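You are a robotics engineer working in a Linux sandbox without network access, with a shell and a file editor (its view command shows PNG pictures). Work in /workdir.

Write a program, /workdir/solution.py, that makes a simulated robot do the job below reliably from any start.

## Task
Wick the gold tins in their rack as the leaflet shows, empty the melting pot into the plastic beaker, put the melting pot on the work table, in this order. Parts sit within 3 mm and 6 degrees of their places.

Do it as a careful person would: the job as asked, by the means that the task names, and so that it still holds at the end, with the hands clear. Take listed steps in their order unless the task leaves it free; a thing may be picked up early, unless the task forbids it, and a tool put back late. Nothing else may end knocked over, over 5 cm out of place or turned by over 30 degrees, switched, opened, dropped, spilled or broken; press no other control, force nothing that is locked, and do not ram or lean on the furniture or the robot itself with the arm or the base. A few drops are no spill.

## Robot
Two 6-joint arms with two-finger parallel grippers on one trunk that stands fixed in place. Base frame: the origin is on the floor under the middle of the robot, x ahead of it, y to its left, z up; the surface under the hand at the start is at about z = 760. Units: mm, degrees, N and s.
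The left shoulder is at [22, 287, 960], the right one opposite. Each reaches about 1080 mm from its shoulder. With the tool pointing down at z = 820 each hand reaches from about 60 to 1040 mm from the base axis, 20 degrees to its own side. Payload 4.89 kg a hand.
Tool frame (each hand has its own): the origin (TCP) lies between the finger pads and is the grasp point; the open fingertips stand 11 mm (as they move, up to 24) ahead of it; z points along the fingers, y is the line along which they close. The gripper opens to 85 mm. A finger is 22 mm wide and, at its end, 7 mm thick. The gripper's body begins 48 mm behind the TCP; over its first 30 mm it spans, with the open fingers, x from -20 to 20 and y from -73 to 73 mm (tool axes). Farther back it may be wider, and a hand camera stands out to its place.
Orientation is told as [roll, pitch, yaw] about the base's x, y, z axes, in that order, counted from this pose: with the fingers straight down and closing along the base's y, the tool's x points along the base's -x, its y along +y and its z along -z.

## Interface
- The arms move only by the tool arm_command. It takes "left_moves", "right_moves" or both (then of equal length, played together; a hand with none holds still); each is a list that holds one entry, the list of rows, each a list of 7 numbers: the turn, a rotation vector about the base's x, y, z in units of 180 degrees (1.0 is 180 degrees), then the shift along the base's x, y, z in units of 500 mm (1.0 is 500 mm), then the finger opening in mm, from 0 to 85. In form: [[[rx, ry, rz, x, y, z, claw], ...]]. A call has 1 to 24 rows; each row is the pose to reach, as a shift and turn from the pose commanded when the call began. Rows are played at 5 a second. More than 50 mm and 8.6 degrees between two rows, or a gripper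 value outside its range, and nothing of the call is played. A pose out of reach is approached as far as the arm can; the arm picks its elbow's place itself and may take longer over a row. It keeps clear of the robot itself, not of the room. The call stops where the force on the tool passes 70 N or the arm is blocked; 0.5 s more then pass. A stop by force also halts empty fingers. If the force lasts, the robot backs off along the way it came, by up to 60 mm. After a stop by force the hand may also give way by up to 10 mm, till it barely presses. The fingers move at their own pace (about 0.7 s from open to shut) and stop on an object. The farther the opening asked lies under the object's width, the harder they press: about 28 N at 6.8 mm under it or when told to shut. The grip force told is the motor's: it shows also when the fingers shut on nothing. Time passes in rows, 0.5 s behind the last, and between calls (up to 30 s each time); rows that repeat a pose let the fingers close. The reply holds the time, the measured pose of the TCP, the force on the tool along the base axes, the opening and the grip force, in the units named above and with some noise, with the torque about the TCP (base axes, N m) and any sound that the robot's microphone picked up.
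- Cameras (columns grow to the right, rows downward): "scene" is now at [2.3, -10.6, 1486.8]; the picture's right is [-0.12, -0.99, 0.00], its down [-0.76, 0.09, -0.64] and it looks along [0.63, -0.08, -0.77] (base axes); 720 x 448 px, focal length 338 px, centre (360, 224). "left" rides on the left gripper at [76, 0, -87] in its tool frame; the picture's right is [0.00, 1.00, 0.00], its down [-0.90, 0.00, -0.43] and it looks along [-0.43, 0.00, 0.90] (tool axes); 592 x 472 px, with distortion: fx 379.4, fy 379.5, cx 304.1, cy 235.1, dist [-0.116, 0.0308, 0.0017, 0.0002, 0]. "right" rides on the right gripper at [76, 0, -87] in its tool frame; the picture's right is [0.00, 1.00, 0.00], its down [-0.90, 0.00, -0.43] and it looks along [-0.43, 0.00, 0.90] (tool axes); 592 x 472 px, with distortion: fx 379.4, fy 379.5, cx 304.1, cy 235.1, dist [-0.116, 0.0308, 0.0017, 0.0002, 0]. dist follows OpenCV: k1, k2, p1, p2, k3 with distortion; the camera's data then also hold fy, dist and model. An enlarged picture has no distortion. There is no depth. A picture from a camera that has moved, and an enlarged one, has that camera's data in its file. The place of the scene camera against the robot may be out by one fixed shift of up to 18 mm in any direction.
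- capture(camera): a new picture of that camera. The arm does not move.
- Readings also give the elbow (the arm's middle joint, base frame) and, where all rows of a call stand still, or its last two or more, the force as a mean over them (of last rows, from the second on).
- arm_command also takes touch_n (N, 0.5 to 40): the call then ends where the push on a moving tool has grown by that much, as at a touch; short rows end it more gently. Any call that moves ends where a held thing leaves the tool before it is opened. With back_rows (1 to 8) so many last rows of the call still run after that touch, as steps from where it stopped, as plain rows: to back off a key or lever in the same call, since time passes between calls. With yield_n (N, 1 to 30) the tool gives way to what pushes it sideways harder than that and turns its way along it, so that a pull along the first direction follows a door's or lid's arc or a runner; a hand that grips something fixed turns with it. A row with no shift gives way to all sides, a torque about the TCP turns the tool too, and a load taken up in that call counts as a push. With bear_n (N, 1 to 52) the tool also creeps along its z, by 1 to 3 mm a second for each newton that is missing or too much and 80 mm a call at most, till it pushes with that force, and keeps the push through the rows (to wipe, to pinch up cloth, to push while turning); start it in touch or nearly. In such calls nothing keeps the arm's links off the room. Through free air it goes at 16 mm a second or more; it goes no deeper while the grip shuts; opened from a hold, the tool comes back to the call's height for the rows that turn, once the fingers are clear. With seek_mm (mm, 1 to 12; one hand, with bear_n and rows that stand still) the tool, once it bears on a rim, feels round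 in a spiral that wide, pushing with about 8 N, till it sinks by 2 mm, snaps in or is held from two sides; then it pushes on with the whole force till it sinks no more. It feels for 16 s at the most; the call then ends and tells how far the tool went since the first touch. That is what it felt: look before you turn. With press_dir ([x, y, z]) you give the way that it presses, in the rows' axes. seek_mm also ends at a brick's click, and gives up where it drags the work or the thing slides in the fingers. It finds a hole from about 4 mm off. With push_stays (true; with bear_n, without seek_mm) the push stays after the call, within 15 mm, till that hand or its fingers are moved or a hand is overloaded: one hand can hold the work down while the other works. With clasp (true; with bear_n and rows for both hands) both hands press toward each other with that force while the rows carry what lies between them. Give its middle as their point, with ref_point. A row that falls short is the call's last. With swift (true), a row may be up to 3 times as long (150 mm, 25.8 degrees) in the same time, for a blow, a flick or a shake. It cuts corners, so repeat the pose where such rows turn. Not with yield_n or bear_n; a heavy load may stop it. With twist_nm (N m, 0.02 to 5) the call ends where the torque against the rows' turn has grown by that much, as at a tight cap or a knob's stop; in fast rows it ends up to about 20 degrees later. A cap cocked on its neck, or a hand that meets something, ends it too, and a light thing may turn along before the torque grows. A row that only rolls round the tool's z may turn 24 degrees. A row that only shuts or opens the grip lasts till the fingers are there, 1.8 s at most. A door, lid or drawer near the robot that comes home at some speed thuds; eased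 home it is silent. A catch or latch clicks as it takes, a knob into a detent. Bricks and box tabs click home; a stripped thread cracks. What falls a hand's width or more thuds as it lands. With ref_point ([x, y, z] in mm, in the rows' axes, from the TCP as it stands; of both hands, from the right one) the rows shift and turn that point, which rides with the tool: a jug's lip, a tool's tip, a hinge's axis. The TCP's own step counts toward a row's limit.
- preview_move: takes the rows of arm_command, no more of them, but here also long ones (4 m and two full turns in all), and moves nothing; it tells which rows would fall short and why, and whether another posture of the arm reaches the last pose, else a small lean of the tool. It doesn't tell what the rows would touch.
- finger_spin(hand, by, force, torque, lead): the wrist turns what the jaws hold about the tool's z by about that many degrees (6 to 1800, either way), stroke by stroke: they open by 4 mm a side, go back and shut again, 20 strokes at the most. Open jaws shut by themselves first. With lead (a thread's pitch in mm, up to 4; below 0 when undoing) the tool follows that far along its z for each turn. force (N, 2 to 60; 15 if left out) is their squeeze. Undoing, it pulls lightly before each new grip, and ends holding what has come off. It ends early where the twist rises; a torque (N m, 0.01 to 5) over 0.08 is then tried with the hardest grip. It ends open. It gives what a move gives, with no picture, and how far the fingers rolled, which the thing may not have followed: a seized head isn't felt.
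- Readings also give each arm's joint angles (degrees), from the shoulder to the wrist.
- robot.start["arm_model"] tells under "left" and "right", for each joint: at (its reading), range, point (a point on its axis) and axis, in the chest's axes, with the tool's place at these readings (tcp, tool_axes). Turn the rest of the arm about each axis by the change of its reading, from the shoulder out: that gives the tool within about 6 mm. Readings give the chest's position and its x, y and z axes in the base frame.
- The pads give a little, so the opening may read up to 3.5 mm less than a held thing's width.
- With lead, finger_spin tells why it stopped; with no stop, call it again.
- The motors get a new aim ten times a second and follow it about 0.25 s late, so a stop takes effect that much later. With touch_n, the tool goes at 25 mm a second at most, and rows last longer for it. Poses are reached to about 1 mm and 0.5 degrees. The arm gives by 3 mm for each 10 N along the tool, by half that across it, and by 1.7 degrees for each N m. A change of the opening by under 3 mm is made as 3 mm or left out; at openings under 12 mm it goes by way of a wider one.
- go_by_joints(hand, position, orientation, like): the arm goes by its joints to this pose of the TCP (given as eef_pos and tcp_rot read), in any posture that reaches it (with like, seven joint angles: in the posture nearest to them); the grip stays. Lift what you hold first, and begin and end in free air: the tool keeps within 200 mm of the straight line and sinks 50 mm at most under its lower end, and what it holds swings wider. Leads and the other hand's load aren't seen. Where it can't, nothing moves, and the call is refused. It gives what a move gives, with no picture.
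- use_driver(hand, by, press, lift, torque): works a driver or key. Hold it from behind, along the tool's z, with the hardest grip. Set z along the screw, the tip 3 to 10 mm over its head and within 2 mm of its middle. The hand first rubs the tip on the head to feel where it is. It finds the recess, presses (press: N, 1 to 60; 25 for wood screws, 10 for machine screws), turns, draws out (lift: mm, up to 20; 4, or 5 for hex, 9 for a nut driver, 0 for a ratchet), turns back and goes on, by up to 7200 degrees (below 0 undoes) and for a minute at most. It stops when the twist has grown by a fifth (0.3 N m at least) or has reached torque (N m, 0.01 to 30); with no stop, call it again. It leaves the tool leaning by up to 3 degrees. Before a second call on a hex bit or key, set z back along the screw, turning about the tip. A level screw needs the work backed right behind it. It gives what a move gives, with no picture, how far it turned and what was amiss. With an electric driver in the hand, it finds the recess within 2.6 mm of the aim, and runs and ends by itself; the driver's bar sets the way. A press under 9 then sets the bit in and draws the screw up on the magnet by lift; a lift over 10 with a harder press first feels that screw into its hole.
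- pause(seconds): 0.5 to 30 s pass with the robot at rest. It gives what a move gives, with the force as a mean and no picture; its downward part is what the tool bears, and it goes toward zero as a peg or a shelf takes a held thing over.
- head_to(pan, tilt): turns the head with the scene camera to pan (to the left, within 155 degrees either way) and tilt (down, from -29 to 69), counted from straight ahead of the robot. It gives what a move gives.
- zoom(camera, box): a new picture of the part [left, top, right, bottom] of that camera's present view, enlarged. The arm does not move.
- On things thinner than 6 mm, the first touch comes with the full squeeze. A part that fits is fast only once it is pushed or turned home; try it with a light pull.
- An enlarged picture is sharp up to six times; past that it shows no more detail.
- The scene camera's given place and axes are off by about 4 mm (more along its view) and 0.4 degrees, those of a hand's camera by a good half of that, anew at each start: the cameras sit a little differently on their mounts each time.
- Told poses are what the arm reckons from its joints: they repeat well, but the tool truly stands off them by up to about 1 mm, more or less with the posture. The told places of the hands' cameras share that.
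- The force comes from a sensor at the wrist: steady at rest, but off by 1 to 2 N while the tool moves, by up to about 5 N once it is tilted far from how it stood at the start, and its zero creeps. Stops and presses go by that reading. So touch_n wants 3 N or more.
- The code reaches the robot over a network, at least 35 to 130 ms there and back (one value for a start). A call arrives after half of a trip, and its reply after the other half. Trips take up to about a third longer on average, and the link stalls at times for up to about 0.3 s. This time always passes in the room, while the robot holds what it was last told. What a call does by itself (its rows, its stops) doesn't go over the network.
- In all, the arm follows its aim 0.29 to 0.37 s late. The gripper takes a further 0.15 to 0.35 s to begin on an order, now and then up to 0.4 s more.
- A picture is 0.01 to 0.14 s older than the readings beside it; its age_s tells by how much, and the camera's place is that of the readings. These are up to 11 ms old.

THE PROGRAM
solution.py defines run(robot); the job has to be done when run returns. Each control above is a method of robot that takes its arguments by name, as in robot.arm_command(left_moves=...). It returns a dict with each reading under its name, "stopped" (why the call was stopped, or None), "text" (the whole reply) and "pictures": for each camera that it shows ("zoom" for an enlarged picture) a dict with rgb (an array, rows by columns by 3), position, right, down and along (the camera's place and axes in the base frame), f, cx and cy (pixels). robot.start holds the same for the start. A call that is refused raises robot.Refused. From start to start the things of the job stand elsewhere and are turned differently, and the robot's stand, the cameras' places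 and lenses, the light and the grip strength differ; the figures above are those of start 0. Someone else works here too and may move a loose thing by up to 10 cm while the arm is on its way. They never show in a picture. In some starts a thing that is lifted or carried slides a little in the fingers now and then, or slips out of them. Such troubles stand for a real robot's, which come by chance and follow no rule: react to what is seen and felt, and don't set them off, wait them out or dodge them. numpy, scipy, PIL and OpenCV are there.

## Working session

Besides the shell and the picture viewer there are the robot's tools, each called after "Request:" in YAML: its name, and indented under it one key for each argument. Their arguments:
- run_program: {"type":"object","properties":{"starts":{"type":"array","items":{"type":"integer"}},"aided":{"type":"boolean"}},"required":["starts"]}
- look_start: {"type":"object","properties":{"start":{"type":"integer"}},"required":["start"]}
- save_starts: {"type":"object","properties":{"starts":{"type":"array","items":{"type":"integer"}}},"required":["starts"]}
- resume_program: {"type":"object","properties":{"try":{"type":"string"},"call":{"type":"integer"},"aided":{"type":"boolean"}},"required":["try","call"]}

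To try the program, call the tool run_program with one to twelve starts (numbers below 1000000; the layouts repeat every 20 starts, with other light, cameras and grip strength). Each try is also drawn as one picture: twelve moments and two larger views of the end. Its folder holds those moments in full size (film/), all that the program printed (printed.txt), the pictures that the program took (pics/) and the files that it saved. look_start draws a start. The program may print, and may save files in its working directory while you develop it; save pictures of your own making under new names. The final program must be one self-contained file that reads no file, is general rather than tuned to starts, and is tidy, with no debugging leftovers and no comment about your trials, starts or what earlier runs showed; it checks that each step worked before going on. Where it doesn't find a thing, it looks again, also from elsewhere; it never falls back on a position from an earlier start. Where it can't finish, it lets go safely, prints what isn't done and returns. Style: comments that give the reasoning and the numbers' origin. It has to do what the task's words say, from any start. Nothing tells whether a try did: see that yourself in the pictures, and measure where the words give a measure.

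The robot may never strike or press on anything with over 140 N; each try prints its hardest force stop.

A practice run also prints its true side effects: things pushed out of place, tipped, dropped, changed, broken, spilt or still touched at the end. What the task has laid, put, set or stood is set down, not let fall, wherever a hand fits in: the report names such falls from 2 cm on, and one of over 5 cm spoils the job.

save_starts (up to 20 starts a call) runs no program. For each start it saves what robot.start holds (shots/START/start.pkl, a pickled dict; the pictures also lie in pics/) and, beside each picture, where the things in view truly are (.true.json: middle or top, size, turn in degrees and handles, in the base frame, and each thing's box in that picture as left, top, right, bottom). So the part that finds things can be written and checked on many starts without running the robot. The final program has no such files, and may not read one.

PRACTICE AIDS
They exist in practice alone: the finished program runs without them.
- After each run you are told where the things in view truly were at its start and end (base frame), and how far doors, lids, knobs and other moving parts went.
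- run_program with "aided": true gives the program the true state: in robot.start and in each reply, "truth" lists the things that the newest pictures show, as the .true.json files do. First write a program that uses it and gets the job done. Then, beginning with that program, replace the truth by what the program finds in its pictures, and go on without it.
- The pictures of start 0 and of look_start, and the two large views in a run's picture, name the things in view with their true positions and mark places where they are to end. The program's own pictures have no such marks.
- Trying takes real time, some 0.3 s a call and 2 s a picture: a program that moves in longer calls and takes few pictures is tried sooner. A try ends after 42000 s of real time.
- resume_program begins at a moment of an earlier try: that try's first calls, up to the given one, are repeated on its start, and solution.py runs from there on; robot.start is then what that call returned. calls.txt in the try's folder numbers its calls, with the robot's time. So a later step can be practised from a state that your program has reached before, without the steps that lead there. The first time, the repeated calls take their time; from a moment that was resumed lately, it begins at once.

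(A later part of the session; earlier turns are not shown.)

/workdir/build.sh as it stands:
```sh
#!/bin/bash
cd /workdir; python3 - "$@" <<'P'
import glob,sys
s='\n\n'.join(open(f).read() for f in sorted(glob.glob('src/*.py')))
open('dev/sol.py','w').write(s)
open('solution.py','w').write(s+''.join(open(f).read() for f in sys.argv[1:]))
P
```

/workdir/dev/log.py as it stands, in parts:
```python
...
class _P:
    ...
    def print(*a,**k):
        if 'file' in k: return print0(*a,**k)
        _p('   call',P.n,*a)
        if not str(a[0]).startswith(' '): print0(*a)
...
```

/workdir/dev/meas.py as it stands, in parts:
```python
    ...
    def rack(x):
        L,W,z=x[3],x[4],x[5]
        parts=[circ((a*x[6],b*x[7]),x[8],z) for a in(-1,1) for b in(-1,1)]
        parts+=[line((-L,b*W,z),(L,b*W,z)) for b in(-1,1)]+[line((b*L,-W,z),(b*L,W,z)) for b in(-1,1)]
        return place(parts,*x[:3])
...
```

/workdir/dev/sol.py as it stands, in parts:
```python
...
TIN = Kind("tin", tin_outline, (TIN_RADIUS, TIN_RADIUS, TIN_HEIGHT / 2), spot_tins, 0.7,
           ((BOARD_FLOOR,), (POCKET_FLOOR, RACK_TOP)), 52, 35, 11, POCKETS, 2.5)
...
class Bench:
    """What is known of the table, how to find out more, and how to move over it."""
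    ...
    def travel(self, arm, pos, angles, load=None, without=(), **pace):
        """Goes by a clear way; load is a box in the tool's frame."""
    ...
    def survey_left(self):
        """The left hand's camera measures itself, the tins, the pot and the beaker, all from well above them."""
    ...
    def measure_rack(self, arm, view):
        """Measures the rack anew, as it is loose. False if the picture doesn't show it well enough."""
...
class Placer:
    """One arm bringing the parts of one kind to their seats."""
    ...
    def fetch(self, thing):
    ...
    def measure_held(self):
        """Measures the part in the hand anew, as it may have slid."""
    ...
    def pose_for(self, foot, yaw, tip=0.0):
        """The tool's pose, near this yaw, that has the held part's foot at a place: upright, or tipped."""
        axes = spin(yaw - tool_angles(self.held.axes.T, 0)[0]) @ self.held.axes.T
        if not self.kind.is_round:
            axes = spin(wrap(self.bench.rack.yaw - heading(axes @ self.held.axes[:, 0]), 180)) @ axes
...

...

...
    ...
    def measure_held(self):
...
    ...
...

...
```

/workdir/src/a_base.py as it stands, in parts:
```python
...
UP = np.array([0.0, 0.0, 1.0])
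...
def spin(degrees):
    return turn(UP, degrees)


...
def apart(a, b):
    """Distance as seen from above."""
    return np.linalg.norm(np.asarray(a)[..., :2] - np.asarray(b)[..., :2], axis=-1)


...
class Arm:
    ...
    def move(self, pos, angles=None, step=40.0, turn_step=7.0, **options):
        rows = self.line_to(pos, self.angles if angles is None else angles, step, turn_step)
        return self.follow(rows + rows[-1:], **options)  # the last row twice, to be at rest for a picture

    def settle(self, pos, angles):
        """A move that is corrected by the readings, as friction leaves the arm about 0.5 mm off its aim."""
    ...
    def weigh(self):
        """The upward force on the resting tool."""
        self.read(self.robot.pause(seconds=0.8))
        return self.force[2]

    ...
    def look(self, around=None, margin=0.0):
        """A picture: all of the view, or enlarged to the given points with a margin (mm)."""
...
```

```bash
        angles = tool_angles(axes, yaw) + [0, tip, 0]
        return foot - tool_axes(*angles) @ self.held.pos, angles

    def foot(self):
        return self.arm.pos + self.arm.axes @ self.held.pos

    def plan_put(self, seat):
        """The yaw with the most room at the seat, near the present one if that has enough."""
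        arm, obstacles, plans = self.arm, self.bench.obstacles(), []
        for yaw in np.arange(-195, 196, 15):
            poses = [self.pose_for(self.bench.rack.at(seat) + lift * UP, yaw, tip)
                     for lift, tip in ((0, 0), (HOVER, 0), (8, TIP * (self.kind is TIN)))]
            gap = min(clearance(arm, *pose, self.kind.wide, obstacles) for pose in poses)
            plans.append((min(gap, 10) - 0.01 * abs(poses[0][1][0] - arm.angles[0]), poses[0][1][0]))
        return max(plans)[1]

    def ease_in(self, place, yaw):
        """A tin has under 1 mm of play, which is less than the arm's own error. So it is tipped and its low
        edge let into the pocket well clear of the wall; the round wall then centres it as it is slid against
        that, and it is righted on its way down. Returns where its foot is then."""
        arm, mouth, low_side = self.arm, place + (RACK_TOP - POCKET_FLOOR) * UP, spin(yaw)[:, 0]
        arm.settle(*self.pose_for(mouth - 3 * low_side + 8 * UP, yaw, TIP))
        arm.move(*self.pose_for(mouth - 3 * low_side + 1.8 * UP, yaw, TIP), step=2.0, touch_n=3.0)
        print("  ease1", (self.foot() - mouth).round(1), arm.force)
        if self.foot()[2] < mouth[2] + 3.3:
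            arm.move(*self.pose_for(mouth + 1.8 * low_side + 1.8 * UP, yaw, TIP), step=1.0, touch_n=3.0)
            print("  ease2", (self.foot() - mouth).round(1), arm.force)
            arm.move(*self.pose_for(np.r_[self.foot()[:2], mouth[2] - 2], yaw), step=1.0, turn_step=2.5, touch_n=4.0)
            print("  ease3", (self.foot() - mouth).round(1), arm.force)

    def put(self, seat):
        bench, arm, kind = self.bench, self.arm, self.kind
        for attempt in range(6):
            yaw, corners = self.plan_put(seat), kind.corners(self.held)
            # Over the pins; higher where the rack has to be looked for.
            above = bench.rack.at(seat) + (PIN_TOP + 14 - seat[2]) * UP
            bench.travel(arm, *self.pose_for(above, yaw), (corners.min(0), corners.max(0)))
            if not bench.measure_rack(arm, arm.look()):
                bench.travel(arm, *self.pose_for(above + 150 * UP, yaw), (corners.min(0), corners.max(0)))
                bench.measure_rack(arm, arm.look())
                continue
            self.measure_held()
            place = bench.rack.at(seat)
            if apart(self.foot(), place) > 12:
                continue
            if kind is TIN:
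                self.ease_in(place, yaw)
            else:
                arm.settle(*self.pose_for(place + (PIN_TOP + 4 - seat[2] if kind is BAR else TIN_HEIGHT + 4) * UP, yaw))
            before = self.foot() - place
            # The wick's depth in the hand is the least sure, and only the tin's floor can stop it.
            doubt = 8.0 if kind is WICK else 3.0
            if kind is not TIN or self.foot()[2] < place[2] + 7.5:
                touched = arm.move(arm.aim_pos - (self.foot()[2] - place[2] + doubt) * UP, step=1.5, touch_n=3.0)
            print("  put", kind.name, before.round(1), (self.foot() - place).round(1), arm.force, arm.opening, arm.squeeze, arm.angles.round(1))
            if self.foot()[2] < place[2] + doubt:
                arm.grip(kind.wide - 6 * (kind is not WICK))
                self.held = None
                arm.move(arm.pos + HOVER * UP, step=20.0)
                return
            arm.move(arm.pos + (above[2] - self.foot()[2]) * UP, step=10.0)
        raise Trouble(f"a {kind.name} won't go into its place")

    def inspect(self, seat):
        """Sees how the part sits; if badly, it is booked as waiting and so gets taken again."""
        bench, arm, kind = self.bench, self.arm, self.kind
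        bench.measure_rack(arm, arm.look())
        guess = Thing(bench.rack.at(seat), bench.rack.axes)
        leeway = {TIN: (3, 3, 3, 4, 4, 0), WICK: (4, 4, 0, 0, 0, 0), BAR: (3, 3, 3, 0, 3, 2)}[kind]
        seen = fit(kind.outline, guess, [arm.look(kind.corners(guess), 10)], leeway, (5, 2.5, 1.2, 0.8))
        if seen.support < 0.55:
            raise Lost(f"a {kind.name} isn't where it was put")
        bench.sort(kind, seen)
E
cat > src/g_pouring.py <<'E'
# ---------------------------------------------------------------- emptying the pot

# The handle is two wires, between which the pot can swing in the fingers. Gripped near the bowl with the tool
# leaning this much, the handle's end comes up against the gripper's body, which stops the swing.
HANDLE_GRIP, HANDLE_LEAN, PAD_MIDDLE = 107.0, 63.0, 4.5
FULL_ROLL = 88.0  # the bowl's wall is level at about 75 degrees; past 90 the handle would swing free
CARRY_LEVEL = 195.0  # of the pot's rim over the table: its bottom then clears the beaker by 30 mm


class Pourer:
    """The left hand handles the pot, while the right hand's camera keeps an eye on the beaker."""

    def __init__(self, bench):
        self.bench, self.arm = bench, bench.left
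        self.held = None  # the pot in the tool's frame
        self.spots = []  # bare places for the pot, with the room round each
        self.watched = None  # how well the beaker shows from where the right hand is

    def look_round(self):
        """Finds room for the pot, and the beaker anew, before the pot is in the hand."""
        bench, arm = self.bench, self.arm
        middle = np.r_[(bench.rack.pos + bench.store[BAR])[:2] / 2 + [120, 0], bench.table[arm]]
        views = []
        for shift in ((0, 0, 0), (0, 150, 0), (60, 300, 0)):
            views += bench.views_of(arm, middle + shift, [(380, -50, 22), (400, -10, 12), (380, 25, 22)])
            grid = Grid(middle + [0, 100, 0], (220, 320), 1.5)
            room = bare_cloth(views, grid, bench.table[arm]) if views else np.zeros(grid.xy.shape[:2])
            # The pot stands on a base of 45 mm radius.
            self.spots = [spot for spot in best_places(grid, room[None], [0], bench.table[arm], 15, 12) if spot.support > 54]
            if self.spots:
                break
        else:
            raise Trouble("there is no bare place on the table for the pot")
        print("  spots", [(s.pos[:2].round(), round(s.support)) for s in self.spots[:4]])
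        bench.park(arm)
        self.watch_beaker()

    def watch_beaker(self):
        bench, arm = self.bench, self.bench.right
        middle = bench.beaker.pos - 30 * UP
        view = bench.find_beaker(arm, bench.views_of(arm, middle, [(360, 10, 30), (360, 60, 35)]), middle, 40)
        self.watched = fit(BEAKER_OUTLINE, bench.beaker, [view], (2, 2, 0, 0, 0, 0), (2.5, 1.2), 0.015).support

    def beaker_stays(self):
        beaker = self.bench.beaker
        view = self.bench.right.look(beaker.pos - 30 * UP, 75)
        seen = fit(BEAKER_OUTLINE, beaker, [view], (2, 2, 0, 0, 0, 0), (2.5, 1.2), 0.015)
        return seen.support > 0.65 * self.watched and apart(seen.pos, beaker.pos) < 3

    def grasp_pose(self, pot):
        angles = (pot.yaw + 180, HANDLE_LEAN, 0)
        return pot.at([-HANDLE_GRIP, 0, -0.5]) - PAD_MIDDLE * tool_axes(*angles)[:, 2], angles

    def take(self):
        bench, arm = self.bench, self.arm
        arm.flip(arm.pos, (180, 50, 0))
        for attempt in range(4):
            arm.claw = 55.0
            pos, angles = self.grasp_pose(bench.pot)
            bench.travel(arm, pos + HOVER * UP, angles)
            pot = fit(POT_OUTLINE, bench.pot, [arm.look()], (3, 3, 1, 0, 0, 2))
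            if pot.support > 0.5:
                pos, angles = self.grasp_pose(pot)
                bench.pot = pot
                arm.move(pos + 25 * UP, angles, step=20.0)
                if not arm.move(pos, step=4.0, touch_n=3.0):
                    arm.grip(0)
                    print("  pot grip", arm.opening, arm.squeeze, arm.pos - pos)
                    if 28 < arm.opening < 40:  # across both wires
                        self.held = pot.seen_from(arm.pos, arm.axes)
                        arm.move(pos + 12 * UP, step=2.0)
                        arm.move(pos + (bench.table[arm] + CARRY_LEVEL - pot.pos[2]) * UP, step=6.0)
                        return self.measure_held()
                    arm.grip(55)
                arm.move(pos + HOVER * UP, step=10.0)
            bench.find_pot([], bench.pot.pos)
        raise Trouble("the melting pot can't be gripped")

    def measure_held(self):
        """The pot sags in the fingers by a few degrees, and may slide."""
        view = self.arm.look().in_hand()
        fits = [fit(POT_RIM, Thing(self.held.pos + shift * self.held.axes[:, 2], self.held.axes), [view], (4, 1, 6, 1, 5, 0), (5, 2.5, 1.2))
                for shift in (0, -7, -14, 7)]
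        best = max(fits, key=lambda pot: pot.support)
        print("  pot held", best.pos.round(1), tool_angles(best.axes.T, 180).round(1), best.support, self.arm.opening)
        if best.support < 0.4:
            raise Trouble("the melting pot in the hand can't be made out")
        self.held = best

    def pose_for(self, point, place, yaw, roll=0.0):
        """The tool's pose that has this point of the pot at a place, with the handle level, pointing
        away from the yaw, and the pot rolled about it to the right."""
        angles = (yaw + 180, tool_angles(self.held.axes.T, 180)[1], -roll)
        return place - tool_axes(*angles) @ self.held.at(point), angles

    def carry(self, pos, angles):
        """Slowly, so that the wax doesn't slop."""
        self.bench.travel(self.arm, pos, angles, without=[self.bench.pot], step=12.0, turn_step=2.5)

    def pour_pose(self, yaw, roll):
        """The lip stays 10 mm short of the beaker's middle, as the stream arches, and sinks as the bowl's
        bottom swings clear of the beaker."""
        side = np.copysign(1, roll)
        lip = self.bench.beaker.pos + spin(yaw) @ [0, 10 * side, np.interp(abs(roll), [0, 40, 60, 80], [80, 45, 28, 22])]
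        return self.pose_for([0, -POT_LIP * side, 0], lip, yaw, roll)

    def plan_pour(self):
        """The yaw and the side with the most room; rather to the right, where the right camera sees past the pot."""
        obstacles, plans = self.bench.obstacles(self.bench.pot, self.bench.beaker), []
        for side, yaw in itertools.product((1, -1), np.arange(-50, 31, 10)):
            gap = min(clearance(self.arm, *self.pour_pose(yaw, side * roll), 40, obstacles) for roll in (1, 30, 60, FULL_ROLL))
            plans.append((min(gap, 25) + 8 * side - 0.1 * abs(yaw - self.bench.pot.yaw), gap, yaw, side))
        print("  pour plan", max(plans))
        if max(plans)[1] < 5:
            raise Trouble("there is no room to pour")
        return max(plans)[2:]

    def roll(self, yaw, side, first, last, step):
        rolls = np.linspace(first, last, int(abs(last - first) / step) + 2)[1:]
        stopped = self.arm.follow([self.pour_pose(yaw, side * roll) for roll in rolls])
        if stopped:
            raise Trouble(f"the pour was stopped: {stopped}")

    def empty(self):
        bench, arm = self.bench, self.arm
        home = arm.aim_pos, arm.angles
        for attempt in range(4):
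            yaw, side = self.plan_pour()
            pos, angles = self.pour_pose(yaw, side * 0.1)
            self.carry(np.r_[pos[:2], home[0][2]], angles)
            self.measure_held()
            arm.move(*self.pour_pose(yaw, side * 0.1), step=6.0, turn_step=2.0)
            if self.beaker_stays():
                self.roll(yaw, side, 0.1, 20, 2.0)  # no wax runs yet
                if self.beaker_stays():
                    break
                self.roll(yaw, side, 20, 0.1, 2.0)
            arm.move(np.r_[arm.aim_pos[:2], home[0][2]], step=6.0)
            self.carry(*home)
            self.watch_beaker()
        else:
            raise Trouble("the beaker doesn't stay in its place")
        self.roll(yaw, side, 20, FULL_ROLL, 0.7)
        arm.weigh()
        bench.robot.pause(seconds=4)
        arm.look(); bench.right.look()
        self.roll(yaw, side, FULL_ROLL, 0.1, 3.0)
        arm.move(np.r_[arm.aim_pos[:2], home[0][2]], step=10.0)
        self.measure_held()

    def set_down(self):
        bench, arm = self.bench, self.arm
        bench.park(bench.right)
        obstacles, plans = bench.obstacles(bench.pot), []
        for spot, yaw in itertools.product(self.spots, np.arange(-80, 61, 10)):
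            bowl = np.min(apart(obstacles, spot.pos) - obstacles[:, 3]) - POT_RADIUS
            if bowl > 0:
                poses = [self.pose_for([0, 0, -POT_DEPTH], spot.pos + lift * UP, yaw) for lift in (0, CARRY_LEVEL - POT_DEPTH)]
                gap = min(clearance(arm, *pose, 55, obstacles) for pose in poses)
                plans.append((min(gap, 20) + min(spot.support, 72) - 0.05 * abs(yaw), gap, yaw, spot))
        plans = [plan for plan in plans if plan[1] > 4]
        if not plans:
            raise Trouble("there is no room to set the pot down")
        _, gap, yaw, spot = max(plans, key=lambda plan: plan[0])
        print("  set plan", gap, yaw, spot.pos, spot.support)
        self.carry(*self.pose_for([0, 0, 0], spot.pos + CARRY_LEVEL * UP, yaw))
        self.measure_held()
        self.lower(spot.pos, yaw)
        view = arm.look()
        pot = fit(POT_OUTLINE, Thing(spot.pos + POT_DEPTH * UP, spin(yaw)), [view], (5, 5, 3, 3, 3, 3), (5, 2.5, 1.2))
        bench.pot = pot
        if pot.support < 0.4 or pot.tilt > 4:
            raise Trouble("the melting pot doesn't stand flat on the table")
        bench.park(arm)

    def lower(self, place, yaw):
        """Lowers the pot until what is under it bears its weight (2.5 N when empty), lets go and rises."""
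        arm = self.arm
        arm.move(*self.pose_for([0, 0, -POT_DEPTH], place + 12 * UP, yaw), step=10.0, touch_n=8.0)
        hanging = arm.weigh()
        for depth in (0, 3, 6, 9, 12):
            touched = arm.move(*self.pose_for([0, 0, -POT_DEPTH], place - depth * UP, yaw), step=1.5, touch_n=3.0)
            w = arm.weigh()
            print("  lower", depth, touched, w - hanging, arm.pos)
            if touched or w > hanging + 1.2:
                break
        arm.grip(55)
        self.held = None
        arm.move(arm.pos + HOVER * UP, step=8.0)


def run(robot):
    bench = Bench(robot)
    bench.survey_left()
    Placer(bench, bench.left, TIN).fill()
    bench.park(bench.left)
    bench.survey_right()
    Placer(bench, bench.right, WICK).fill()
    Placer(bench, bench.right, BAR).fill()
    bench.park(bench.right)
    pourer = Pourer(bench)
    pourer.look_round()
    pourer.take()
    pourer.empty()
    pourer.set_down()
E
python3 - <<'E'
p='/workdir/src/d_room.py'; s=open(p).read()
s=s.replace('''def pin_balls(rack):
    return np.vstack([balls(rack, [stroke(pin + low * UP, pin + high * UP, 6) for pin in PINS], radius)
                      for low, high, radius in ((RACK_TOP, PIN_SHOULDER - 3, 6.5), (PIN_SHOULDER, PIN_TOP, 3))])''','''def rack_balls(rack):
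    pins = [balls(rack, [stroke(pin + low * UP, pin + high * UP, 6) for pin in PINS], radius)
            for low, high, radius in ((RACK_TOP, PIN_SHOULDER - 3, 6.5), (PIN_SHOULDER, PIN_TOP, 3))]
    return np.vstack(pins + [balls(rack, [oblong(86, 58, RACK_TOP - 7, 5)], 0)])''')
open(p,'w').write(s)
p='/workdir/src/a_base.py'; s=open(p).read()
s=s.replace("import copy\n","import contextlib\nimport copy\n",1); open(p,'w').write(s)
E
cd /workdir; head -20 src/a_base.py; ./build.sh dev/log.py; python3 -m pyflakes solution.py 2>/dev/null | head; python3 -c "import ast;ast.parse(open('solution.py').read())"
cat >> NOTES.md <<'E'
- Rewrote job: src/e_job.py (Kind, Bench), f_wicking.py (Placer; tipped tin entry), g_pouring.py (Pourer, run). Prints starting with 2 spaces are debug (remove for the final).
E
```

```text
import contextlib
import copy
import itertools

import cv2
import numpy as np
from scipy.optimize import least_squares
from scipy.spatial.transform import Rotation

UP = np.array([0.0, 0.0, 1.0])
TOOL_DOWN = np.diag([-1.0, 1.0, -1.0])  # the tool's axes at roll = pitch = yaw = 0
FLIPPED = (0, 0, 0, 110, 0, -90, 0)  # joint angles of a posture with the wrist turned over


class Trouble(Exception):
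    """A step that can't be finished; the text says what is amiss."""


class Lost(Trouble):
    """The held thing has left the fingers."""
```

Request:
run_program:
  starts: [0,2]

```text
start 0: the program ran to its end; ended at 220 s after 111 calls; force stops 0; side effects: wk tin2 is still touched; picture: runs/017_start0/film.png
truly, at the start (base frame, mm): wicking rack middle [471.0, -126.0, 790.0], turned 137.0 degrees; gold tealight tin middle [491.0, 116.0, 773.0], turned -90.0 degrees; gold tealight tin middle [512.0, 23.0, 773.0], turned -125.0 degrees; gold tealight tin middle [432.0, 132.0, 773.0], turned -157.0 degrees; gold tealight tin middle [419.0, 44.0, 773.0], turned -90.0 degrees; tabbed wick middle [540.0, -317.0, 780.0], turned -88.0 degrees; tabbed wick middle [359.0, -425.0, 780.0], turned -7.0 degrees; tabbed wick middle [362.0, -381.0, 780.0], turned 40.0 degrees; tabbed wick middle [360.0, -296.0, 780.0], turned 105.0 degrees; wick bar middle [455.0, -335.0, 779.0], turned -90.0 degrees; wick bar middle [505.0, -335.0, 779.0], turned -90.0 degrees; melting pot middle [760.0, 220.0, 864.0], turned -110.0 degrees; plastic beaker middle [740.0, 40.0, 816.0], turned 63.0 degrees; work table top [765.0, -422.0, 760.0], turned -90.0 degrees; tin board middle [455.0, 80.0, 764.0], turned -90.0 degrees; wicking leaflet middle [526.0, -664.0, 893.0], turned -81.0 degrees
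truly, at the end (base frame, mm): wicking rack middle [469.0, -127.0, 790.0], turned 136.0 degrees; gold tealight tin middle [491.0, 116.0, 773.0], turned -90.0 degrees; gold tealight tin middle [470.0, -171.0, 844.0], turned 90.0 degrees; gold tealight tin middle [432.0, 132.0, 773.0], turned -157.0 degrees; gold tealight tin middle [419.0, 44.0, 773.0], turned -90.0 degrees; tabbed wick middle [540.0, -317.0, 780.0], turned -88.0 degrees; tabbed wick middle [359.0, -425.0, 780.0], turned -7.0 degrees; tabbed wick middle [362.0, -381.0, 780.0], turned 40.0 degrees; tabbed wick middle [360.0, -296.0, 780.0], turned 105.0 degrees; wick bar middle [455.0, -335.0, 779.0], turned -90.0 degrees; wick bar middle [505.0, -335.0, 779.0], turned -90.0 degrees; melting pot middle [760.0, 220.0, 864.0], turned -110.0 degrees; plastic beaker middle [740.0, 40.0, 816.0], turned 63.0 degrees; work table top [765.0, -422.0, 760.0], turned -90.0 degrees; wick board middle [450.0, -335.0, 767.0], turned -90.0 degrees; paper tissue middle [674.0, -102.0, 765.0], its own corners [[688.0, -54.0, 762.0], [684.0, -53.0, 762.0], [684.0, -54.0, 763.0], [688.0, -55.0, 764.0]], 28% lying open
truly, parts that move: heat dial turns from 0 (shut) to 180 (open) degrees: 0 at the start, 0 to 0 on the way, 0 at the end; power strip switch turns from -12 (shut) to 12 (open) degrees: 12 at the start, 12 to 12 on the way, 12 at the end
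Trouble(f"a {kind.name} won't go into its place")
<run_path>.Trouble: a tin won't go into its place

start 2: the program ran to its end; ended at 277 s after 144 calls; force stops 0; side effects: wk tin3 is still touched; picture: runs/017_start2/film.png
truly, at the start (base frame, mm): wicking rack middle [457.0, -124.0, 790.0], turned -77.0 degrees; gold tealight tin middle [482.0, 117.0, 773.0], turned -7.0 degrees; gold tealight tin middle [484.0, 30.0, 773.0], turned -35.0 degrees; gold tealight tin middle [403.0, 113.0, 773.0], turned -93.0 degrees; gold tealight tin middle [400.0, 41.0, 773.0], turned -93.0 degrees; tabbed wick middle [360.0, -401.0, 780.0], turned -155.0 degrees; tabbed wick middle [361.0, -346.0, 780.0], turned 150.0 degrees; tabbed wick middle [541.0, -310.0, 780.0], turned 57.0 degrees; tabbed wick middle [541.0, -419.0, 780.0], turned -138.0 degrees; wick bar middle [455.0, -335.0, 779.0], turned -90.0 degrees; wick bar middle [505.0, -335.0, 779.0], turned -90.0 degrees; melting pot middle [793.0, 225.0, 864.0], turned -103.0 degrees; plastic beaker middle [602.0, 47.0, 805.0], turned -24.0 degrees; work table top [765.0, -423.0, 760.0], turned -90.0 degrees; tin board middle [437.0, 75.0, 764.0], turned -93.0 degrees; wick board middle [450.0, -335.0, 767.0], turned -90.0 degrees
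truly, at the end (base frame, mm): wicking rack middle [457.0, -124.0, 790.0], turned -77.0 degrees; gold tealight tin middle [482.0, 117.0, 773.0], turned -7.0 degrees; gold tealight tin middle [435.0, -161.0, 781.0], turned -6.0 degrees; gold tealight tin middle [421.0, -101.0, 844.0], turned 151.0 degrees; gold tealight tin middle [495.0, -147.0, 781.0], turned -94.0 degrees; tabbed wick middle [360.0, -401.0, 780.0], turned -155.0 degrees; tabbed wick middle [361.0, -346.0, 780.0], turned 150.0 degrees; tabbed wick middle [541.0, -310.0, 780.0], turned 57.0 degrees; tabbed wick middle [541.0, -419.0, 780.0], turned -138.0 degrees; wick bar middle [455.0, -335.0, 779.0], turned -90.0 degrees; wick bar middle [505.0, -335.0, 779.0], turned -90.0 degrees; plastic beaker middle [602.0, 47.0, 805.0], turned -24.0 degrees; work table top [765.0, -423.0, 760.0], turned -90.0 degrees; tin board middle [437.0, 75.0, 764.0], turned -93.0 degrees; wick board middle [450.0, -335.0, 767.0], turned -90.0 degrees; paper tissue middle [674.0, -102.0, 765.0], its own corners [[688.0, -54.0, 762.0], [684.0, -54.0, 762.0], [684.0, -54.0, 763.0], [688.0, -55.0, 764.0]], 28% lying open
truly, parts that move: power strip switch turns from -12 (shut) to 12 (open) degrees: 12 at the start, 12 to 12 on the way, 12 at the end
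Trouble(f"a {kind.name} won't go into its place")
<run_path>.Trouble: a tin won't go into its place
```

```bash
cd /workdir; for s in 0 2; do grep -E "ease|put|grip|measure_held|inspect|STOP|measure_rack" runs/017_start$s/dev.txt | cut -c1-170 | sed -E 's/ +/ /g' | head -44; echo; done
```

```text
 call 30 grip 37.5 7.6 [30 0 0]
 call 31 t79 STOP stopped in row 11 (left hand): the held thing left the tool; the commanded pose is now the measured one
 call 48 grip 36.9 5.9 [75 0 0]
16 t114 measure_rack RACK_OUTLINE [ 469.2 -126.89 758.1 ] d [ 0.2 -0.89 -1.9 ] rot [0. 0. 1.5] s0.78
17 t114 measure_held held_tin_outline [ 0.23 -0.5 38.9 ] d [-0.34 -0.5 4.77] rot [0.1 1.8 0. ] s1.00
 call 56 ease1 [ 0.4 -3.5 2. ] [ 1.5 -0.8 0.3]
 call 57 ease2 [-0.7 1.5 2.3] [ 2.4 -0.8 -0.4]
 call 58 ease3 [-0.6 1.6 0.4] [ 2.9 -0.9 0.7]
 call 58 put tin [-0.6 1.6 8.4] [-0.6 1.6 8.4] [ 2.9 -0.9 0.7] 36.3 5.6 [105. 4.1 -0.1]
18 t131 measure_rack RACK_OUTLINE [ 468.91 -126.67 758.67] d [-0.29 0.22 0.57] rot [ 0. 0. -0.2] s0.77
19 t131 measure_held held_tin_outline [ 4.62 -0.44 36.83] d [ 4.4 0.06 -2.07] rot [-0.3 11.8 -0. ] s0.98
 call 67 ease1 [ 1.1 -2.8 2.8] [0.5 0.4 0.2]
 call 68 ease2 [-0.5 1.9 2.6] [ 0.4 0.2 -0.1]
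 call 69 ease3 [-0.5 2.4 0.3] [ 2.1 -0.9 1.2]
 call 69 put tin [-0.5 2.4 8.3] [-0.5 2.4 8.3] [ 2.1 -0.9 1.2] 36.3 5.9 [105. -9.3 -0.5]
20 t150 measure_rack RACK_OUTLINE [ 468.35 -126.81 758.26] d [-0.57 -0.13 -0.42] rot [ 0. 0. -0.2] s0.69
21 t150 measure_held held_tin_outline [ 8.56 -0.54 34.53] d [ 3.94 -0.1 -2.3 ] rot [ 0.2 11.1 0. ] s0.88
 call 78 ease1 [ 1.6 -2.8 2.6] [0. 0.9 1.1]
 call 79 ease2 [ 0.1 -1.2 3.7] [0. 1. 0.6]
 call 80 ease3 [ 0.6 -1.1 -0.1] [-0.2 1.1 0.2]
 call 80 put tin [ 0.6 -1.1 7.9] [ 0.6 -1.1 7.9] [-0.2 1.1 0.2] 36.9 5.6 [120. -20.4 -0.2]
22 t167 measure_rack RACK_OUTLINE [ 467.5 -126.97 758.78] d [-0.84 -0.16 0.52] rot [ 0. 0. -0.2] s0.71
23 t167 measure_held held_tin_outline [10.08 -0.44 32.59] d [ 1.52 0.11 -1.94] rot [-1.1 3.5 -0. ] s0.93
 call 87 ease1 [ 1.8 -2.2 3.2] [0.4 1.1 1.2]
 call 88 ease2 [ 1.2 -1.9 3.8] [0.1 1. 0.9]
 call 89 ease3 [ 1.5 -1.6 -0.8] [1.3 2.2 1.6]
 call 90 put tin [ 1.5 -1.6 7.2] [ 1.5 -1.5 6.8] [-0.2 2.3 1.3] 36.9 6.0 [120. -26. -1.2]
24 t183 measure_rack RACK_OUTLINE [ 467.24 -127.14 758.34] d [-0.26 -0.17 -0.44] rot [ 0. 0. -0.4] s0.77
25 t183 measure_held held_tin_outline [ 9.11 -0.15 32.07] d [-0.97 0.29 -0.52] rot [-1.7 -2.2 -0. ] s0.92
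 call 99 ease1 [ 1.8 -2.3 1.8] [0.1 0.2 0.3]
 call 100 ease2 [-0.3 -0.2 2.8] [0.2 1.5 0.3]
 call 101 ease3 [-0.2 -0.3 -0.1] [-0.2 0.9 1.2]
 call 101 put tin [-0.2 -0.3 7.9] [-0.2 -0.3 7.9] [-0.2 0.9 1.2] 36.9 5.0 [120. -22.5 -2.7]
26 t205 measure_rack RACK_OUTLINE [ 466.45 -127.19 758.69] d [-0.79 -0.05 0.35] rot [ 0. 0. -0.5] s0.88
27 t205 measure_held held_tin_outline [11.82 -0.25 30.03] d [ 2.71 -0.1 -2.05] rot [ 1.2 7. -0. ] s0.88
 call 107 ease1 [-3.1 0.6 2.2] [-0.2 0.1 -0.9]
 call 108 ease2 [0.7 0.3 2.8] [ 0.4 0.3 -1.2]
 call 109 ease3 [ 0.3 -0. -1.6] [ 1.4 -1.5 0.2]
 call 110 put tin [ 0.3 -0. 6.4] [0.7 0.1 3.2] [ 1.3 -0.9 -0.3] 36.3 5.4 [-15. -33.2 -1.6]
 self.put(seat)
 File "solution.py", line 1295, in put

 call 29 grip 37.4 7.3 [30 0 0]
13 t78 measure_rack RACK_OUTLINE [ 465.55 -121.87 758.44] d [-0.45 1.13 -1.56] rot [ 0. 0. -0.7] s0.30
14 t78 measure_rack RACK_OUTLINE [ 458.16 -123.53 759.14] d [ 0.16 1.47 -0.23] rot [ 0. 0. -0.7] s0.78
15 t78 measure_rack RACK_OUTLINE [443.96 -63.02 758.94] d [-0.04 -0.02 -0.43] rot [0. 0. 1.3] s0.61
16 t78 measure_held held_tin_outline [ 0.61 0.47 34.25] d [ 0.24 0.47 -0.56] rot [ 0.1 0.6 -0. ] s0.96
 call 37 ease1 [-1.9 -2.3 1.9] [-0.1 -0.3 1.7]
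 call 38 ease2 [-0. 1. 2.1] [ 0.3 -1.2 1.6]
 call 39 ease3 [ 0.1 1.2 -1.6] [ 0.2 -0.1 0.7]
 call 40 put tin [0.1 1.2 6.4] [0. 0.9 0. ] [0.2 0.1 1. ] 37.4 7.4 [60. -0.8 0.1]
17 t100 measure_rack RACK_OUTLINE [ 458.32 -123.44 759.14] d [0.16 0.08 0.01] rot [0. 0. 0.] s0.91
18 t100 inspect tin_outline [ 436. -160.94 770.64] d [ 0.69 -0.18 -0.5 ] rot [-0.1 0.3 -0. ] s0.80
 call 53 grip 37.4 8.7 [60 0 0]
20 t119 measure_rack RACK_OUTLINE [ 458.22 -123.53 759.29] d [-0.1 -0.09 0.15] rot [ 0. 0. -0.1] s0.83
21 t119 measure_held held_tin_outline [-0.61 0.47 34.74] d [-0.6 0.47 0.48] rot [0.2 0.3 0. ] s1.00
 call 61 ease1 [-1.3 -2.6 2.4] [0.2 0.2 1.3]
 call 62 ease2 [0.6 1.6 1.9] [-0.5 -0.6 1.7]
 call 63 ease3 [ 0.3 1.8 -1.6] [-1.9 -0.7 1.7]
 call 64 put tin [0.3 1.8 6.4] [ 0.4 1.9 -0.4] [-0.2 0.5 1.1] 37.4 10.4 [60. -0.6 -0. ]
22 t141 measure_rack RACK_OUTLINE [ 458.08 -123.4 759.27] d [-0.13 0.13 -0.01] rot [0. 0. 0.1] s0.89
23 t141 inspect tin_outline [ 496.39 -146.04 770.95] d [ 0.98 0.36 -0.33] rot [-0.1 0.2 0. ] s0.77
 call 75 grip 37.4 8.4 [60 0 0]
25 t158 measure_rack FILLED_RACK_OUTLINE [ 458.22 -123.53 759.42] d [ 0.13 -0.13 0.14] rot [0. 0. 0.1] s0.80
26 t158 measure_held held_tin_outline [-0.07 0.33 33.93] d [-0.75 0.33 0.15] rot [0.4 0.5 0. ] s1.00
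 call 80 ease1 [-0.5 -2.9 1.8] [-0.2 -0.5 1.8]
 call 81 ease2 [0.2 2. 2.3] [-0.4 -1. 1. ]
 call 82 ease3 [-0.3 2. -1.8] [-1.1 0.6 2.9]
 call 83 put tin [-0.3 2. 6.2] [-0.2 1.6 3.9] [-1.8 -0.5 1.1] 37.4 10.0 [75. -0.4 0.5]
27 t175 measure_rack FILLED_RACK_OUTLINE [ 458.47 -123.28 759.65] d [0.26 0.25 0.24] rot [ 0. 0. -0.2] s0.82
28 t175 measure_held held_tin_outline [-2.06 0.18 33.23] d [-1.99 -0.15 -0.7 ] rot [ 0.6 -10.9 0. ] s0.98
 call 92 ease1 [-0.1 -2.4 2.1] [ 0.5 -1.2 2.2]
 call 93 ease2 [0.7 1.4 2.3] [ 0.4 -1.3 1.4]
 call 94 ease3 [ 0.7 1.9 -1.5] [ 0. -0.5 1.2]
 call 95 put tin [0.7 1.9 6.5] [0.9 1.4 5.8] [ 0.3 -0.3 1.7] 37.4 10.2 [75. 10.6 1.1]
29 t196 measure_rack FILLED_RACK_OUTLINE [ 458.65 -123.16 759.43] d [ 0.17 0.12 -0.22] rot [ 0. 0. -0.1] s0.79
30 t196 measure_held held_tin_outline [-2.98 -0.03 32.86] d [-0.91 -0.21 -0.37] rot [ 1.2 -4.1 0. ] s1.00
 call 103 ease1 [-0.4 -2.8 1.7] [ 0.7 -2.1 1.9]
 call 104 ease2 [-0.6 2.3 1.7] [ 0.5 -1.8 2.5]
 call 105 ease3 [-0.7 2.1 -1.8] [-0.2 -1.6 1.6]
 call 106 put tin [-0.7 2.1 6.2] [-1.1 1.7 4.8] [-0.3 -0.9 1. ] 37.4 9.5 [90. 14.7 2.2]
31 t214 measure_rack FILLED_RACK_OUTLINE [ 458.61 -123.31 759.35] d [-0.03 -0.15 -0.07] rot [ 0. 0. -0.] s0.85
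32 t214 measure_held held_tin_outline [-3.85 -0.07 32.5 ] d [-0.87 -0.04 -0.36] rot [ 0.7 -5.9 0. ] s1.00
 call 115 ease1 [ 0.1 -2.2 2.4] [ 0.8 -2.3 2. ]
 call 116 ease2 [0.7 2.6 2.4] [ 0.4 -2.3 2. ]
 call 117 ease3 [ 0.4 3.5 -1.2] [ 0. -1. 1.8]
```

```bash
cd /workdir; grep -E "note|fetch|lost" runs/017_start0/dev.txt | cut -c1-150 | sed -E 's/ +/ /g' | head -14
cat > dev/exp2.py <<'E'


def run(robot):
    bench = Bench(robot); bench.survey_left()
    arm=bench.left; P=Placer(bench,arm,TIN)
    print('  cal',arm.camera_error.round(2),bench.table[arm])
    thing=min(bench.loose[TIN], key=lambda thing: apart(thing.pos, bench.rack.pos))
    P.fetch(thing); seat=TIN.seats[0]
    for yaw in (75,-15):
        for h in (63,63,35,11):
            bench.travel(arm,*P.pose_for(bench.rack.at(seat)+h*UP,yaw))
            bench.measure_rack(arm,arm.look()); P.measure_held()
            print('  h',h,bench.rack.at(seat).round(2),P.held.pos.round(2))
        place=bench.rack.at(seat); ax=spin(yaw)
        for off in [(0,y) for y in (0,.5,1,1.5,-.5,-1,-1.5)]+[(x,0) for x in (.5,-.5,1,-1,1.5,-1.5)]:
            p=place+ax@[*off,0]
            arm.settle(*P.pose_for(p+11*UP,yaw)); f0=arm.weigh()
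            t=arm.move(arm.aim_pos-5*UP,step=1.0,touch_n=3.0); f=arm.weigh()
            at=((P.foot()-place)@ax).round(2); h0=P.held
            arm.move(arm.aim_pos+5*UP); P.measure_held()
            print('  probe',yaw,off,at,bool(t),round(f-f0,1),'rot',np.degrees(Rotation.from_matrix(P.held.axes@h0.axes.T).as_rotvec()).round(1),(P.held.pos-h0.pos).round(1))
        arm.move(arm.aim_pos+60*UP)
E
./build.sh dev/exp2.py dev/log.py
```

```text
0 t38 note tin_outline [431.15 131.27 762.73] d [-0.1 0.02 -0.55] rot [0. 0. 0.] s0.82
1 t38 note tin_outline [490.03 115.44 762.31] d [ 0.03 0.44 -0.97] rot [0. 0. 0.] s0.79
2 t38 note tin_outline [511.07 22.4 762.24] d [ 1.07 -0.1 -1.04] rot [0. 0. 0.] s0.68
3 t38 note tin_outline [417.76 43.62 762.98] d [ 0.26 -0.13 -0.31] rot [0. 0. 0.] s0.70
12 t63 fetch tin_outline [511.09 22.84 762.24] d [0.02 0.44 0. ] rot [0. 0. 0.] s0.93
 call 31 lost the left hand lost its load [ 469.4 -170.6 869.2]
13 t94 note tin_outline [ 472.86 -159.47 777.02] d [-1.54 2.38 5.74] rot [0. 0. 0.] s0.54
14 t94 note tin_outline [ 472.7 -157.79 778.57] d [-0.45 -0.94 -0.71] rot [0. 0. 0.] s0.71
15 t97 fetch tin_outline [ 472.25 -157.75 778.57] d [-0.45 0.04 0. ] rot [0. 0. 0.] s0.90
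```

Request:
run_program:
  starts: [2]

```text
start 2: the program ran to its end; ended at 385 s after 277 calls; force stops 0; side effects: wk tin2 is still touched; picture: runs/018_start2/film.png
truly, at the start (base frame, mm): wicking rack middle [457.0, -124.0, 790.0], turned -77.0 degrees; gold tealight tin middle [482.0, 117.0, 773.0], turned -7.0 degrees; gold tealight tin middle [484.0, 30.0, 773.0], turned -35.0 degrees; gold tealight tin middle [403.0, 113.0, 773.0], turned -93.0 degrees; gold tealight tin middle [400.0, 41.0, 773.0], turned -93.0 degrees; tabbed wick middle [360.0, -401.0, 780.0], turned -155.0 degrees; tabbed wick middle [361.0, -346.0, 780.0], turned 150.0 degrees; tabbed wick middle [541.0, -310.0, 780.0], turned 57.0 degrees; tabbed wick middle [541.0, -419.0, 780.0], turned -138.0 degrees; wick bar middle [455.0, -335.0, 779.0], turned -90.0 degrees; wick bar middle [505.0, -335.0, 779.0], turned -90.0 degrees; melting pot middle [793.0, 225.0, 864.0], turned -103.0 degrees; plastic beaker middle [602.0, 47.0, 805.0], turned -24.0 degrees; work table top [765.0, -423.0, 760.0], turned -90.0 degrees; tin board middle [437.0, 75.0, 764.0], turned -93.0 degrees; wick board middle [450.0, -335.0, 767.0], turned -90.0 degrees
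truly, at the end (base frame, mm): wicking rack middle [457.0, -124.0, 790.0], turned -77.0 degrees; gold tealight tin middle [482.0, 117.0, 773.0], turned -7.0 degrees; gold tealight tin middle [492.0, -146.0, 854.0], turned -81.0 degrees; gold tealight tin middle [403.0, 113.0, 773.0], turned -93.0 degrees; gold tealight tin middle [400.0, 41.0, 773.0], turned -93.0 degrees; tabbed wick middle [360.0, -401.0, 780.0], turned -155.0 degrees; tabbed wick middle [361.0, -346.0, 780.0], turned 150.0 degrees; tabbed wick middle [541.0, -310.0, 780.0], turned 57.0 degrees; tabbed wick middle [541.0, -419.0, 780.0], turned -138.0 degrees; wick bar middle [455.0, -335.0, 779.0], turned -90.0 degrees; wick bar middle [505.0, -335.0, 779.0], turned -90.0 degrees; plastic beaker middle [602.0, 47.0, 805.0], turned -24.0 degrees; work table top [765.0, -423.0, 760.0], turned -90.0 degrees; paper tissue middle [674.0, -102.0, 765.0], its own corners [[688.0, -54.0, 762.0], [684.0, -54.0, 762.0], [684.0, -54.0, 763.0], [688.0, -55.0, 764.0]], 28% lying open; paper tissue middle [681.0, -114.0, 767.0], its own corners [[685.0, -64.0, 766.0], [681.0, -64.0, 766.0], [681.0, -64.0, 767.0], [685.0, -65.0, 767.0]], 29% lying open; paper tissue middle [673.0, -87.0, 762.0], its own corners [[695.0, -42.0, 760.0], [691.0, -41.0, 761.0], [690.0, -41.0, 761.0], [694.0, -43.0, 762.0]], 29% lying open
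truly, parts that move: power strip switch turns from -12 (shut) to 12 (open) degrees: 12 at the start, 12 to 12 on the way, 12 at the end
```

```bash
cd /workdir; grep -E "probe| h |cal " runs/018_start2/dev.txt | cut -c1-170 | sed -E 's/ +/ /g'; tail -3 runs/018_start2/dev.txt
```

```text
 call 21 cal [-2.28 -1.07 0.86 -0.06 -0.08 0.33] 759.2799709652184
 call 33 h 63 [ 495.29 -146.44 770.81] [ 0.22 0.46 33.54]
 call 36 h 63 [ 495.4 -146.23 770.99] [ 0.26 0.45 33.49]
 call 39 h 35 [ 495.46 -146.19 771.02] [ 0.15 0.57 33.61]
 call 42 h 11 [ 495.32 -146.18 771.27] [ 0.45 0.53 33.29]
 call 51 probe 75 (0, 0) [0.82 0.03 7.23] False 2.7 rot [ 0. 0. -0.] [ 0. -0. -0.]
 call 60 probe 75 (0, 0.5) [ 0.08 -0.06 7.66] True 0.1 rot [0.1 0.1 0. ] [ 0. -0. -0.1]
 call 69 probe 75 (0, 1) [0.12 1.18 6.72] False 1.0 rot [ 0. -0. 0.] [-0. -0. -0.]
 call 78 probe 75 (0, 1.5) [-0.1 1.73 5.74] False 1.1 rot [-0. 0. -0.] [0. 0. 0.]
 call 87 probe 75 (0, -0.5) [ 0.62 -0.14 6.83] True 0.6 rot [ 0.1 -0. -0. ] [-0. -0. -0.]
 call 96 probe 75 (0, -1) [-0.39 -1.37 8.14] True 1.8 rot [ 0. 0.3 -0. ] [ 0.1 -0. -0.1]
 call 102 probe 75 (0, -1.5) [ 0.06 -1.41 7.9 ] True 0.6 rot [0.1 0.5 0. ] [ 0.1 -0. -0. ]
 call 108 probe 75 (0.5, 0) [0.26 0.09 6.84] False 2.0 rot [ 0. -0. -0.] [-0. -0. 0.]
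 call 114 probe 75 (-0.5, 0) [-0.16 0.18 7.43] True 0.6 rot [ 0. 0.3 -0. ] [ 0.1 0. -0. ]
 call 123 probe 75 (1, 0) [0.75 0.34 6.66] False 2.0 rot [-0. -0.2 -0. ] [-0. 0. -0.]
 call 129 probe 75 (-1, 0) [-0.95 -0.12 8.06] True 0.7 rot [0.1 1.8 0. ] [ 0.4 -0. -0.2]
 call 138 probe 75 (1.5, 0) [1.43 0.72 6.7 ] False 2.2 rot [-0. -0.2 -0. ] [-0.1 0. 0.1]
 call 146 probe 75 (-1.5, 0) [-1.68 -0.58 8.3 ] True 0.9 rot [0. 0.8 0. ] [ 0.2 -0. -0.2]
 call 150 h 63 [ 495.32 -146.29 771.2 ] [ 0.93 0.38 33.17]
 call 153 h 63 [ 495.28 -146.35 771.2 ] [ 0.93 0.37 33.18]
 call 156 h 35 [ 495.49 -146.34 771.29] [ 0.89 0.45 33.22]
 call 159 h 11 [ 495.53 -146.29 771.14] [ 1.3 0.41 32.77]
 call 168 probe -15 (0, 0) [-0.28 -0.1 5.98] False 0.1 rot [ 0. -0. 0.] [ 0. -0. -0.]
 call 177 probe -15 (0, 0.5) [0.44 1.01 6.59] False 2.9 rot [-0.3 0.5 -0. ] [ 0.1 0.1 -0.1]
 call 186 probe -15 (0, 1) [0.43 1.51 7.22] True 0.0 rot [-0.3 0. 0. ] [ 0. 0.1 -0.1]
 call 195 probe -15 (0, 1.5) [0.21 1.3 7.09] True -0.5 rot [-0.1 0.1 -0. ] [ 0. 0. -0.]
 call 204 probe -15 (0, -0.5) [ 0.18 -0.4 5.42] False -0.1 rot [ 0.1 -0.1 -0. ] [-0. -0. 0.]
 call 213 probe -15 (0, -1) [-0.41 -0.33 6.1 ] False 0.5 rot [-0.1 0. 0. ] [ 0. -0. -0.]
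 call 222 probe -15 (0, -1.5) [ 0.37 -1.35 7. ] True 0.4 rot [ 0. -0.1 0. ] [-0. -0. -0.]
 call 231 probe -15 (0.5, 0) [-0.06 -0.62 6.02] False -0.5 rot [ 0.1 -0. -0. ] [-0. -0. 0.]
 call 240 probe -15 (-0.5, 0) [-0.61 0.24 5.82] False 0.0 rot [ 0. -0. 0.] [-0. -0. 0.]
 call 249 probe -15 (1, 0) [1.42 0.23 7.02] False 1.7 rot [ 0. -0.2 -0. ] [-0.1 0. 0.1]
 call 258 probe -15 (-1, 0) [-0.69 -0.13 6.05] False 0.1 rot [-0. 0. 0.] [ 0. -0. -0.]
 call 267 probe -15 (1.5, 0) [ 1.41 -0.85 7.28] True 0.6 rot [ 0.2 -3.9 0. ] [-0.9 -0. 0.1]
 call 276 probe -15 (-1.5, 0) [-1.88 -0.33 7.11] True 0.4 rot [-0.3 4.5 0. ] [ 1. 0.1 -0.2]
   call 267   probe -15 (1.5, 0) [ 1.41 -0.85  7.28] True 0.6 rot [ 0.2 -3.9  0. ] [-0.9 -0.   0.1]
56 t384 measure_held held_tin_outline [ 1.44  0.55 32.41] d [ 0.99  0.05 -0.24] rot [-0.3  4.5  0. ] s1.00
   call 276   probe -15 (-1.5, 0) [-1.88 -0.33  7.11] True 0.4 rot [-0.3  4.5  0. ] [ 1.   0.1 -0.2]
```

```bash
cd /workdir/dev
grep -nE "measure_" ../runs/018_start2/dev.txt | cut -c1-130 | sed -E 's/ +/ /g' | sed -n '1,12p;24,34p'
```

```text
9:13 t74 measure_rack RACK_OUTLINE [ 465.88 -122.26 760.29] d [-0.12 0.74 0.29] rot [0. 0. 0.1] s0.19
10:14 t74 measure_rack RACK_OUTLINE [ 458.03 -123.32 758.81] d [ 0.03 -0.32 -0.47] rot [ 0. 0. -0.8] s0.88
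11:15 t74 measure_rack RACK_OUTLINE [ 397.62 -137.39 758.63] d [-2.38 -0.39 -0.65] rot [ 0. 0. -0.8] s0.51
12:16 t74 measure_held held_tin_outline [ 0.22 0.46 33.54] d [ 0.05 0.46 -0.48] rot [ 0.1 0.3 -0. ] s1.00
14:17 t77 measure_rack RACK_OUTLINE [ 458.14 -123.13 758.99] d [0.1 0.2 0.18] rot [0. 0. 0.] s0.83
15:18 t77 measure_held held_tin_outline [ 0.26 0.45 33.49] d [ 0.04 -0.01 -0.05] rot [ 0. 0. -0.] s1.00
17:19 t78 measure_rack RACK_OUTLINE [ 458.2 -123.08 759.02] d [0.07 0.05 0.03] rot [ 0. 0. -0.] s0.84
18:20 t78 measure_held held_tin_outline [ 0.15 0.57 33.61] d [-0.11 0.13 0.12] rot [-0.2 -0.1 -0. ] s1.00
20:21 t80 measure_rack RACK_OUTLINE [ 458.07 -123.05 759.27] d [-0.13 0.02 0.25] rot [ 0. 0. -0.] s0.85
21:22 t80 measure_held held_tin_outline [ 0.45 0.53 33.29] d [ 0.29 -0.04 -0.32] rot [ 0. 0.2 -0. ] s1.00
23:23 t92 measure_held held_tin_outline [ 0.48 0.53 33.26] d [ 0.04 -0.01 -0.03] rot [ 0. 0. -0.] s1.00
25:24 t104 measure_held held_tin_outline [ 0.51 0.51 33.2 ] d [ 0.03 -0.02 -0.06] rot [0.1 0.1 0. ] s1.00
49:36 t223 measure_rack RACK_OUTLINE [ 458.04 -123.23 759.2 ] d [-0.03 -0.17 -0.08] rot [0. 0. 0.1] s0.91
50:37 t223 measure_held held_tin_outline [ 0.93 0.38 33.17] d [-0.35 -0.06 0.43] rot [ 0.1 -0.2 0. ] s1.00
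52:38 t224 measure_rack RACK_OUTLINE [ 458. -123.29 759.2 ] d [-0.04 -0.07 0. ] rot [0. 0. 0.] s0.91
53:39 t224 measure_held held_tin_outline [ 0.93 0.37 33.18] d [ 0. -0. 0.01] rot [0. 0. 0.] s1.00
55:40 t226 measure_rack RACK_OUTLINE [ 458.22 -123.26 759.29] d [0.22 0.03 0.09] rot [ 0. 0. -0.] s0.87
56:41 t226 measure_held held_tin_outline [ 0.89 0.45 33.22] d [-0.04 0.07 0.04] rot [-0.1 -0. 0. ] s1.00
58:42 t228 measure_rack RACK_OUTLINE [ 458.26 -123.2 759.14] d [ 0.04 0.06 -0.15] rot [ 0. 0. -0.] s0.90
59:43 t228 measure_held held_tin_outline [ 1.3 0.41 32.77] d [ 0.41 -0.04 -0.46] rot [0. 0.3 0. ] s1.00
61:44 t240 measure_held held_tin_outline [ 1.31 0.4 32.75] d [ 0.01 -0.01 -0.01] rot [ 0. -0. 0.] s1.00
63:45 t252 measure_held held_tin_outline [ 1.38 0.47 32.63] d [ 0.07 0.08 -0.13] rot [-0.3 0.5 -0. ] s1.00
65:46 t264 measure_held held_tin_outline [ 1.39 0.53 32.56] d [ 0.02 0.05 -0.07] rot [-0.3 0. 0. ] s1.00
```

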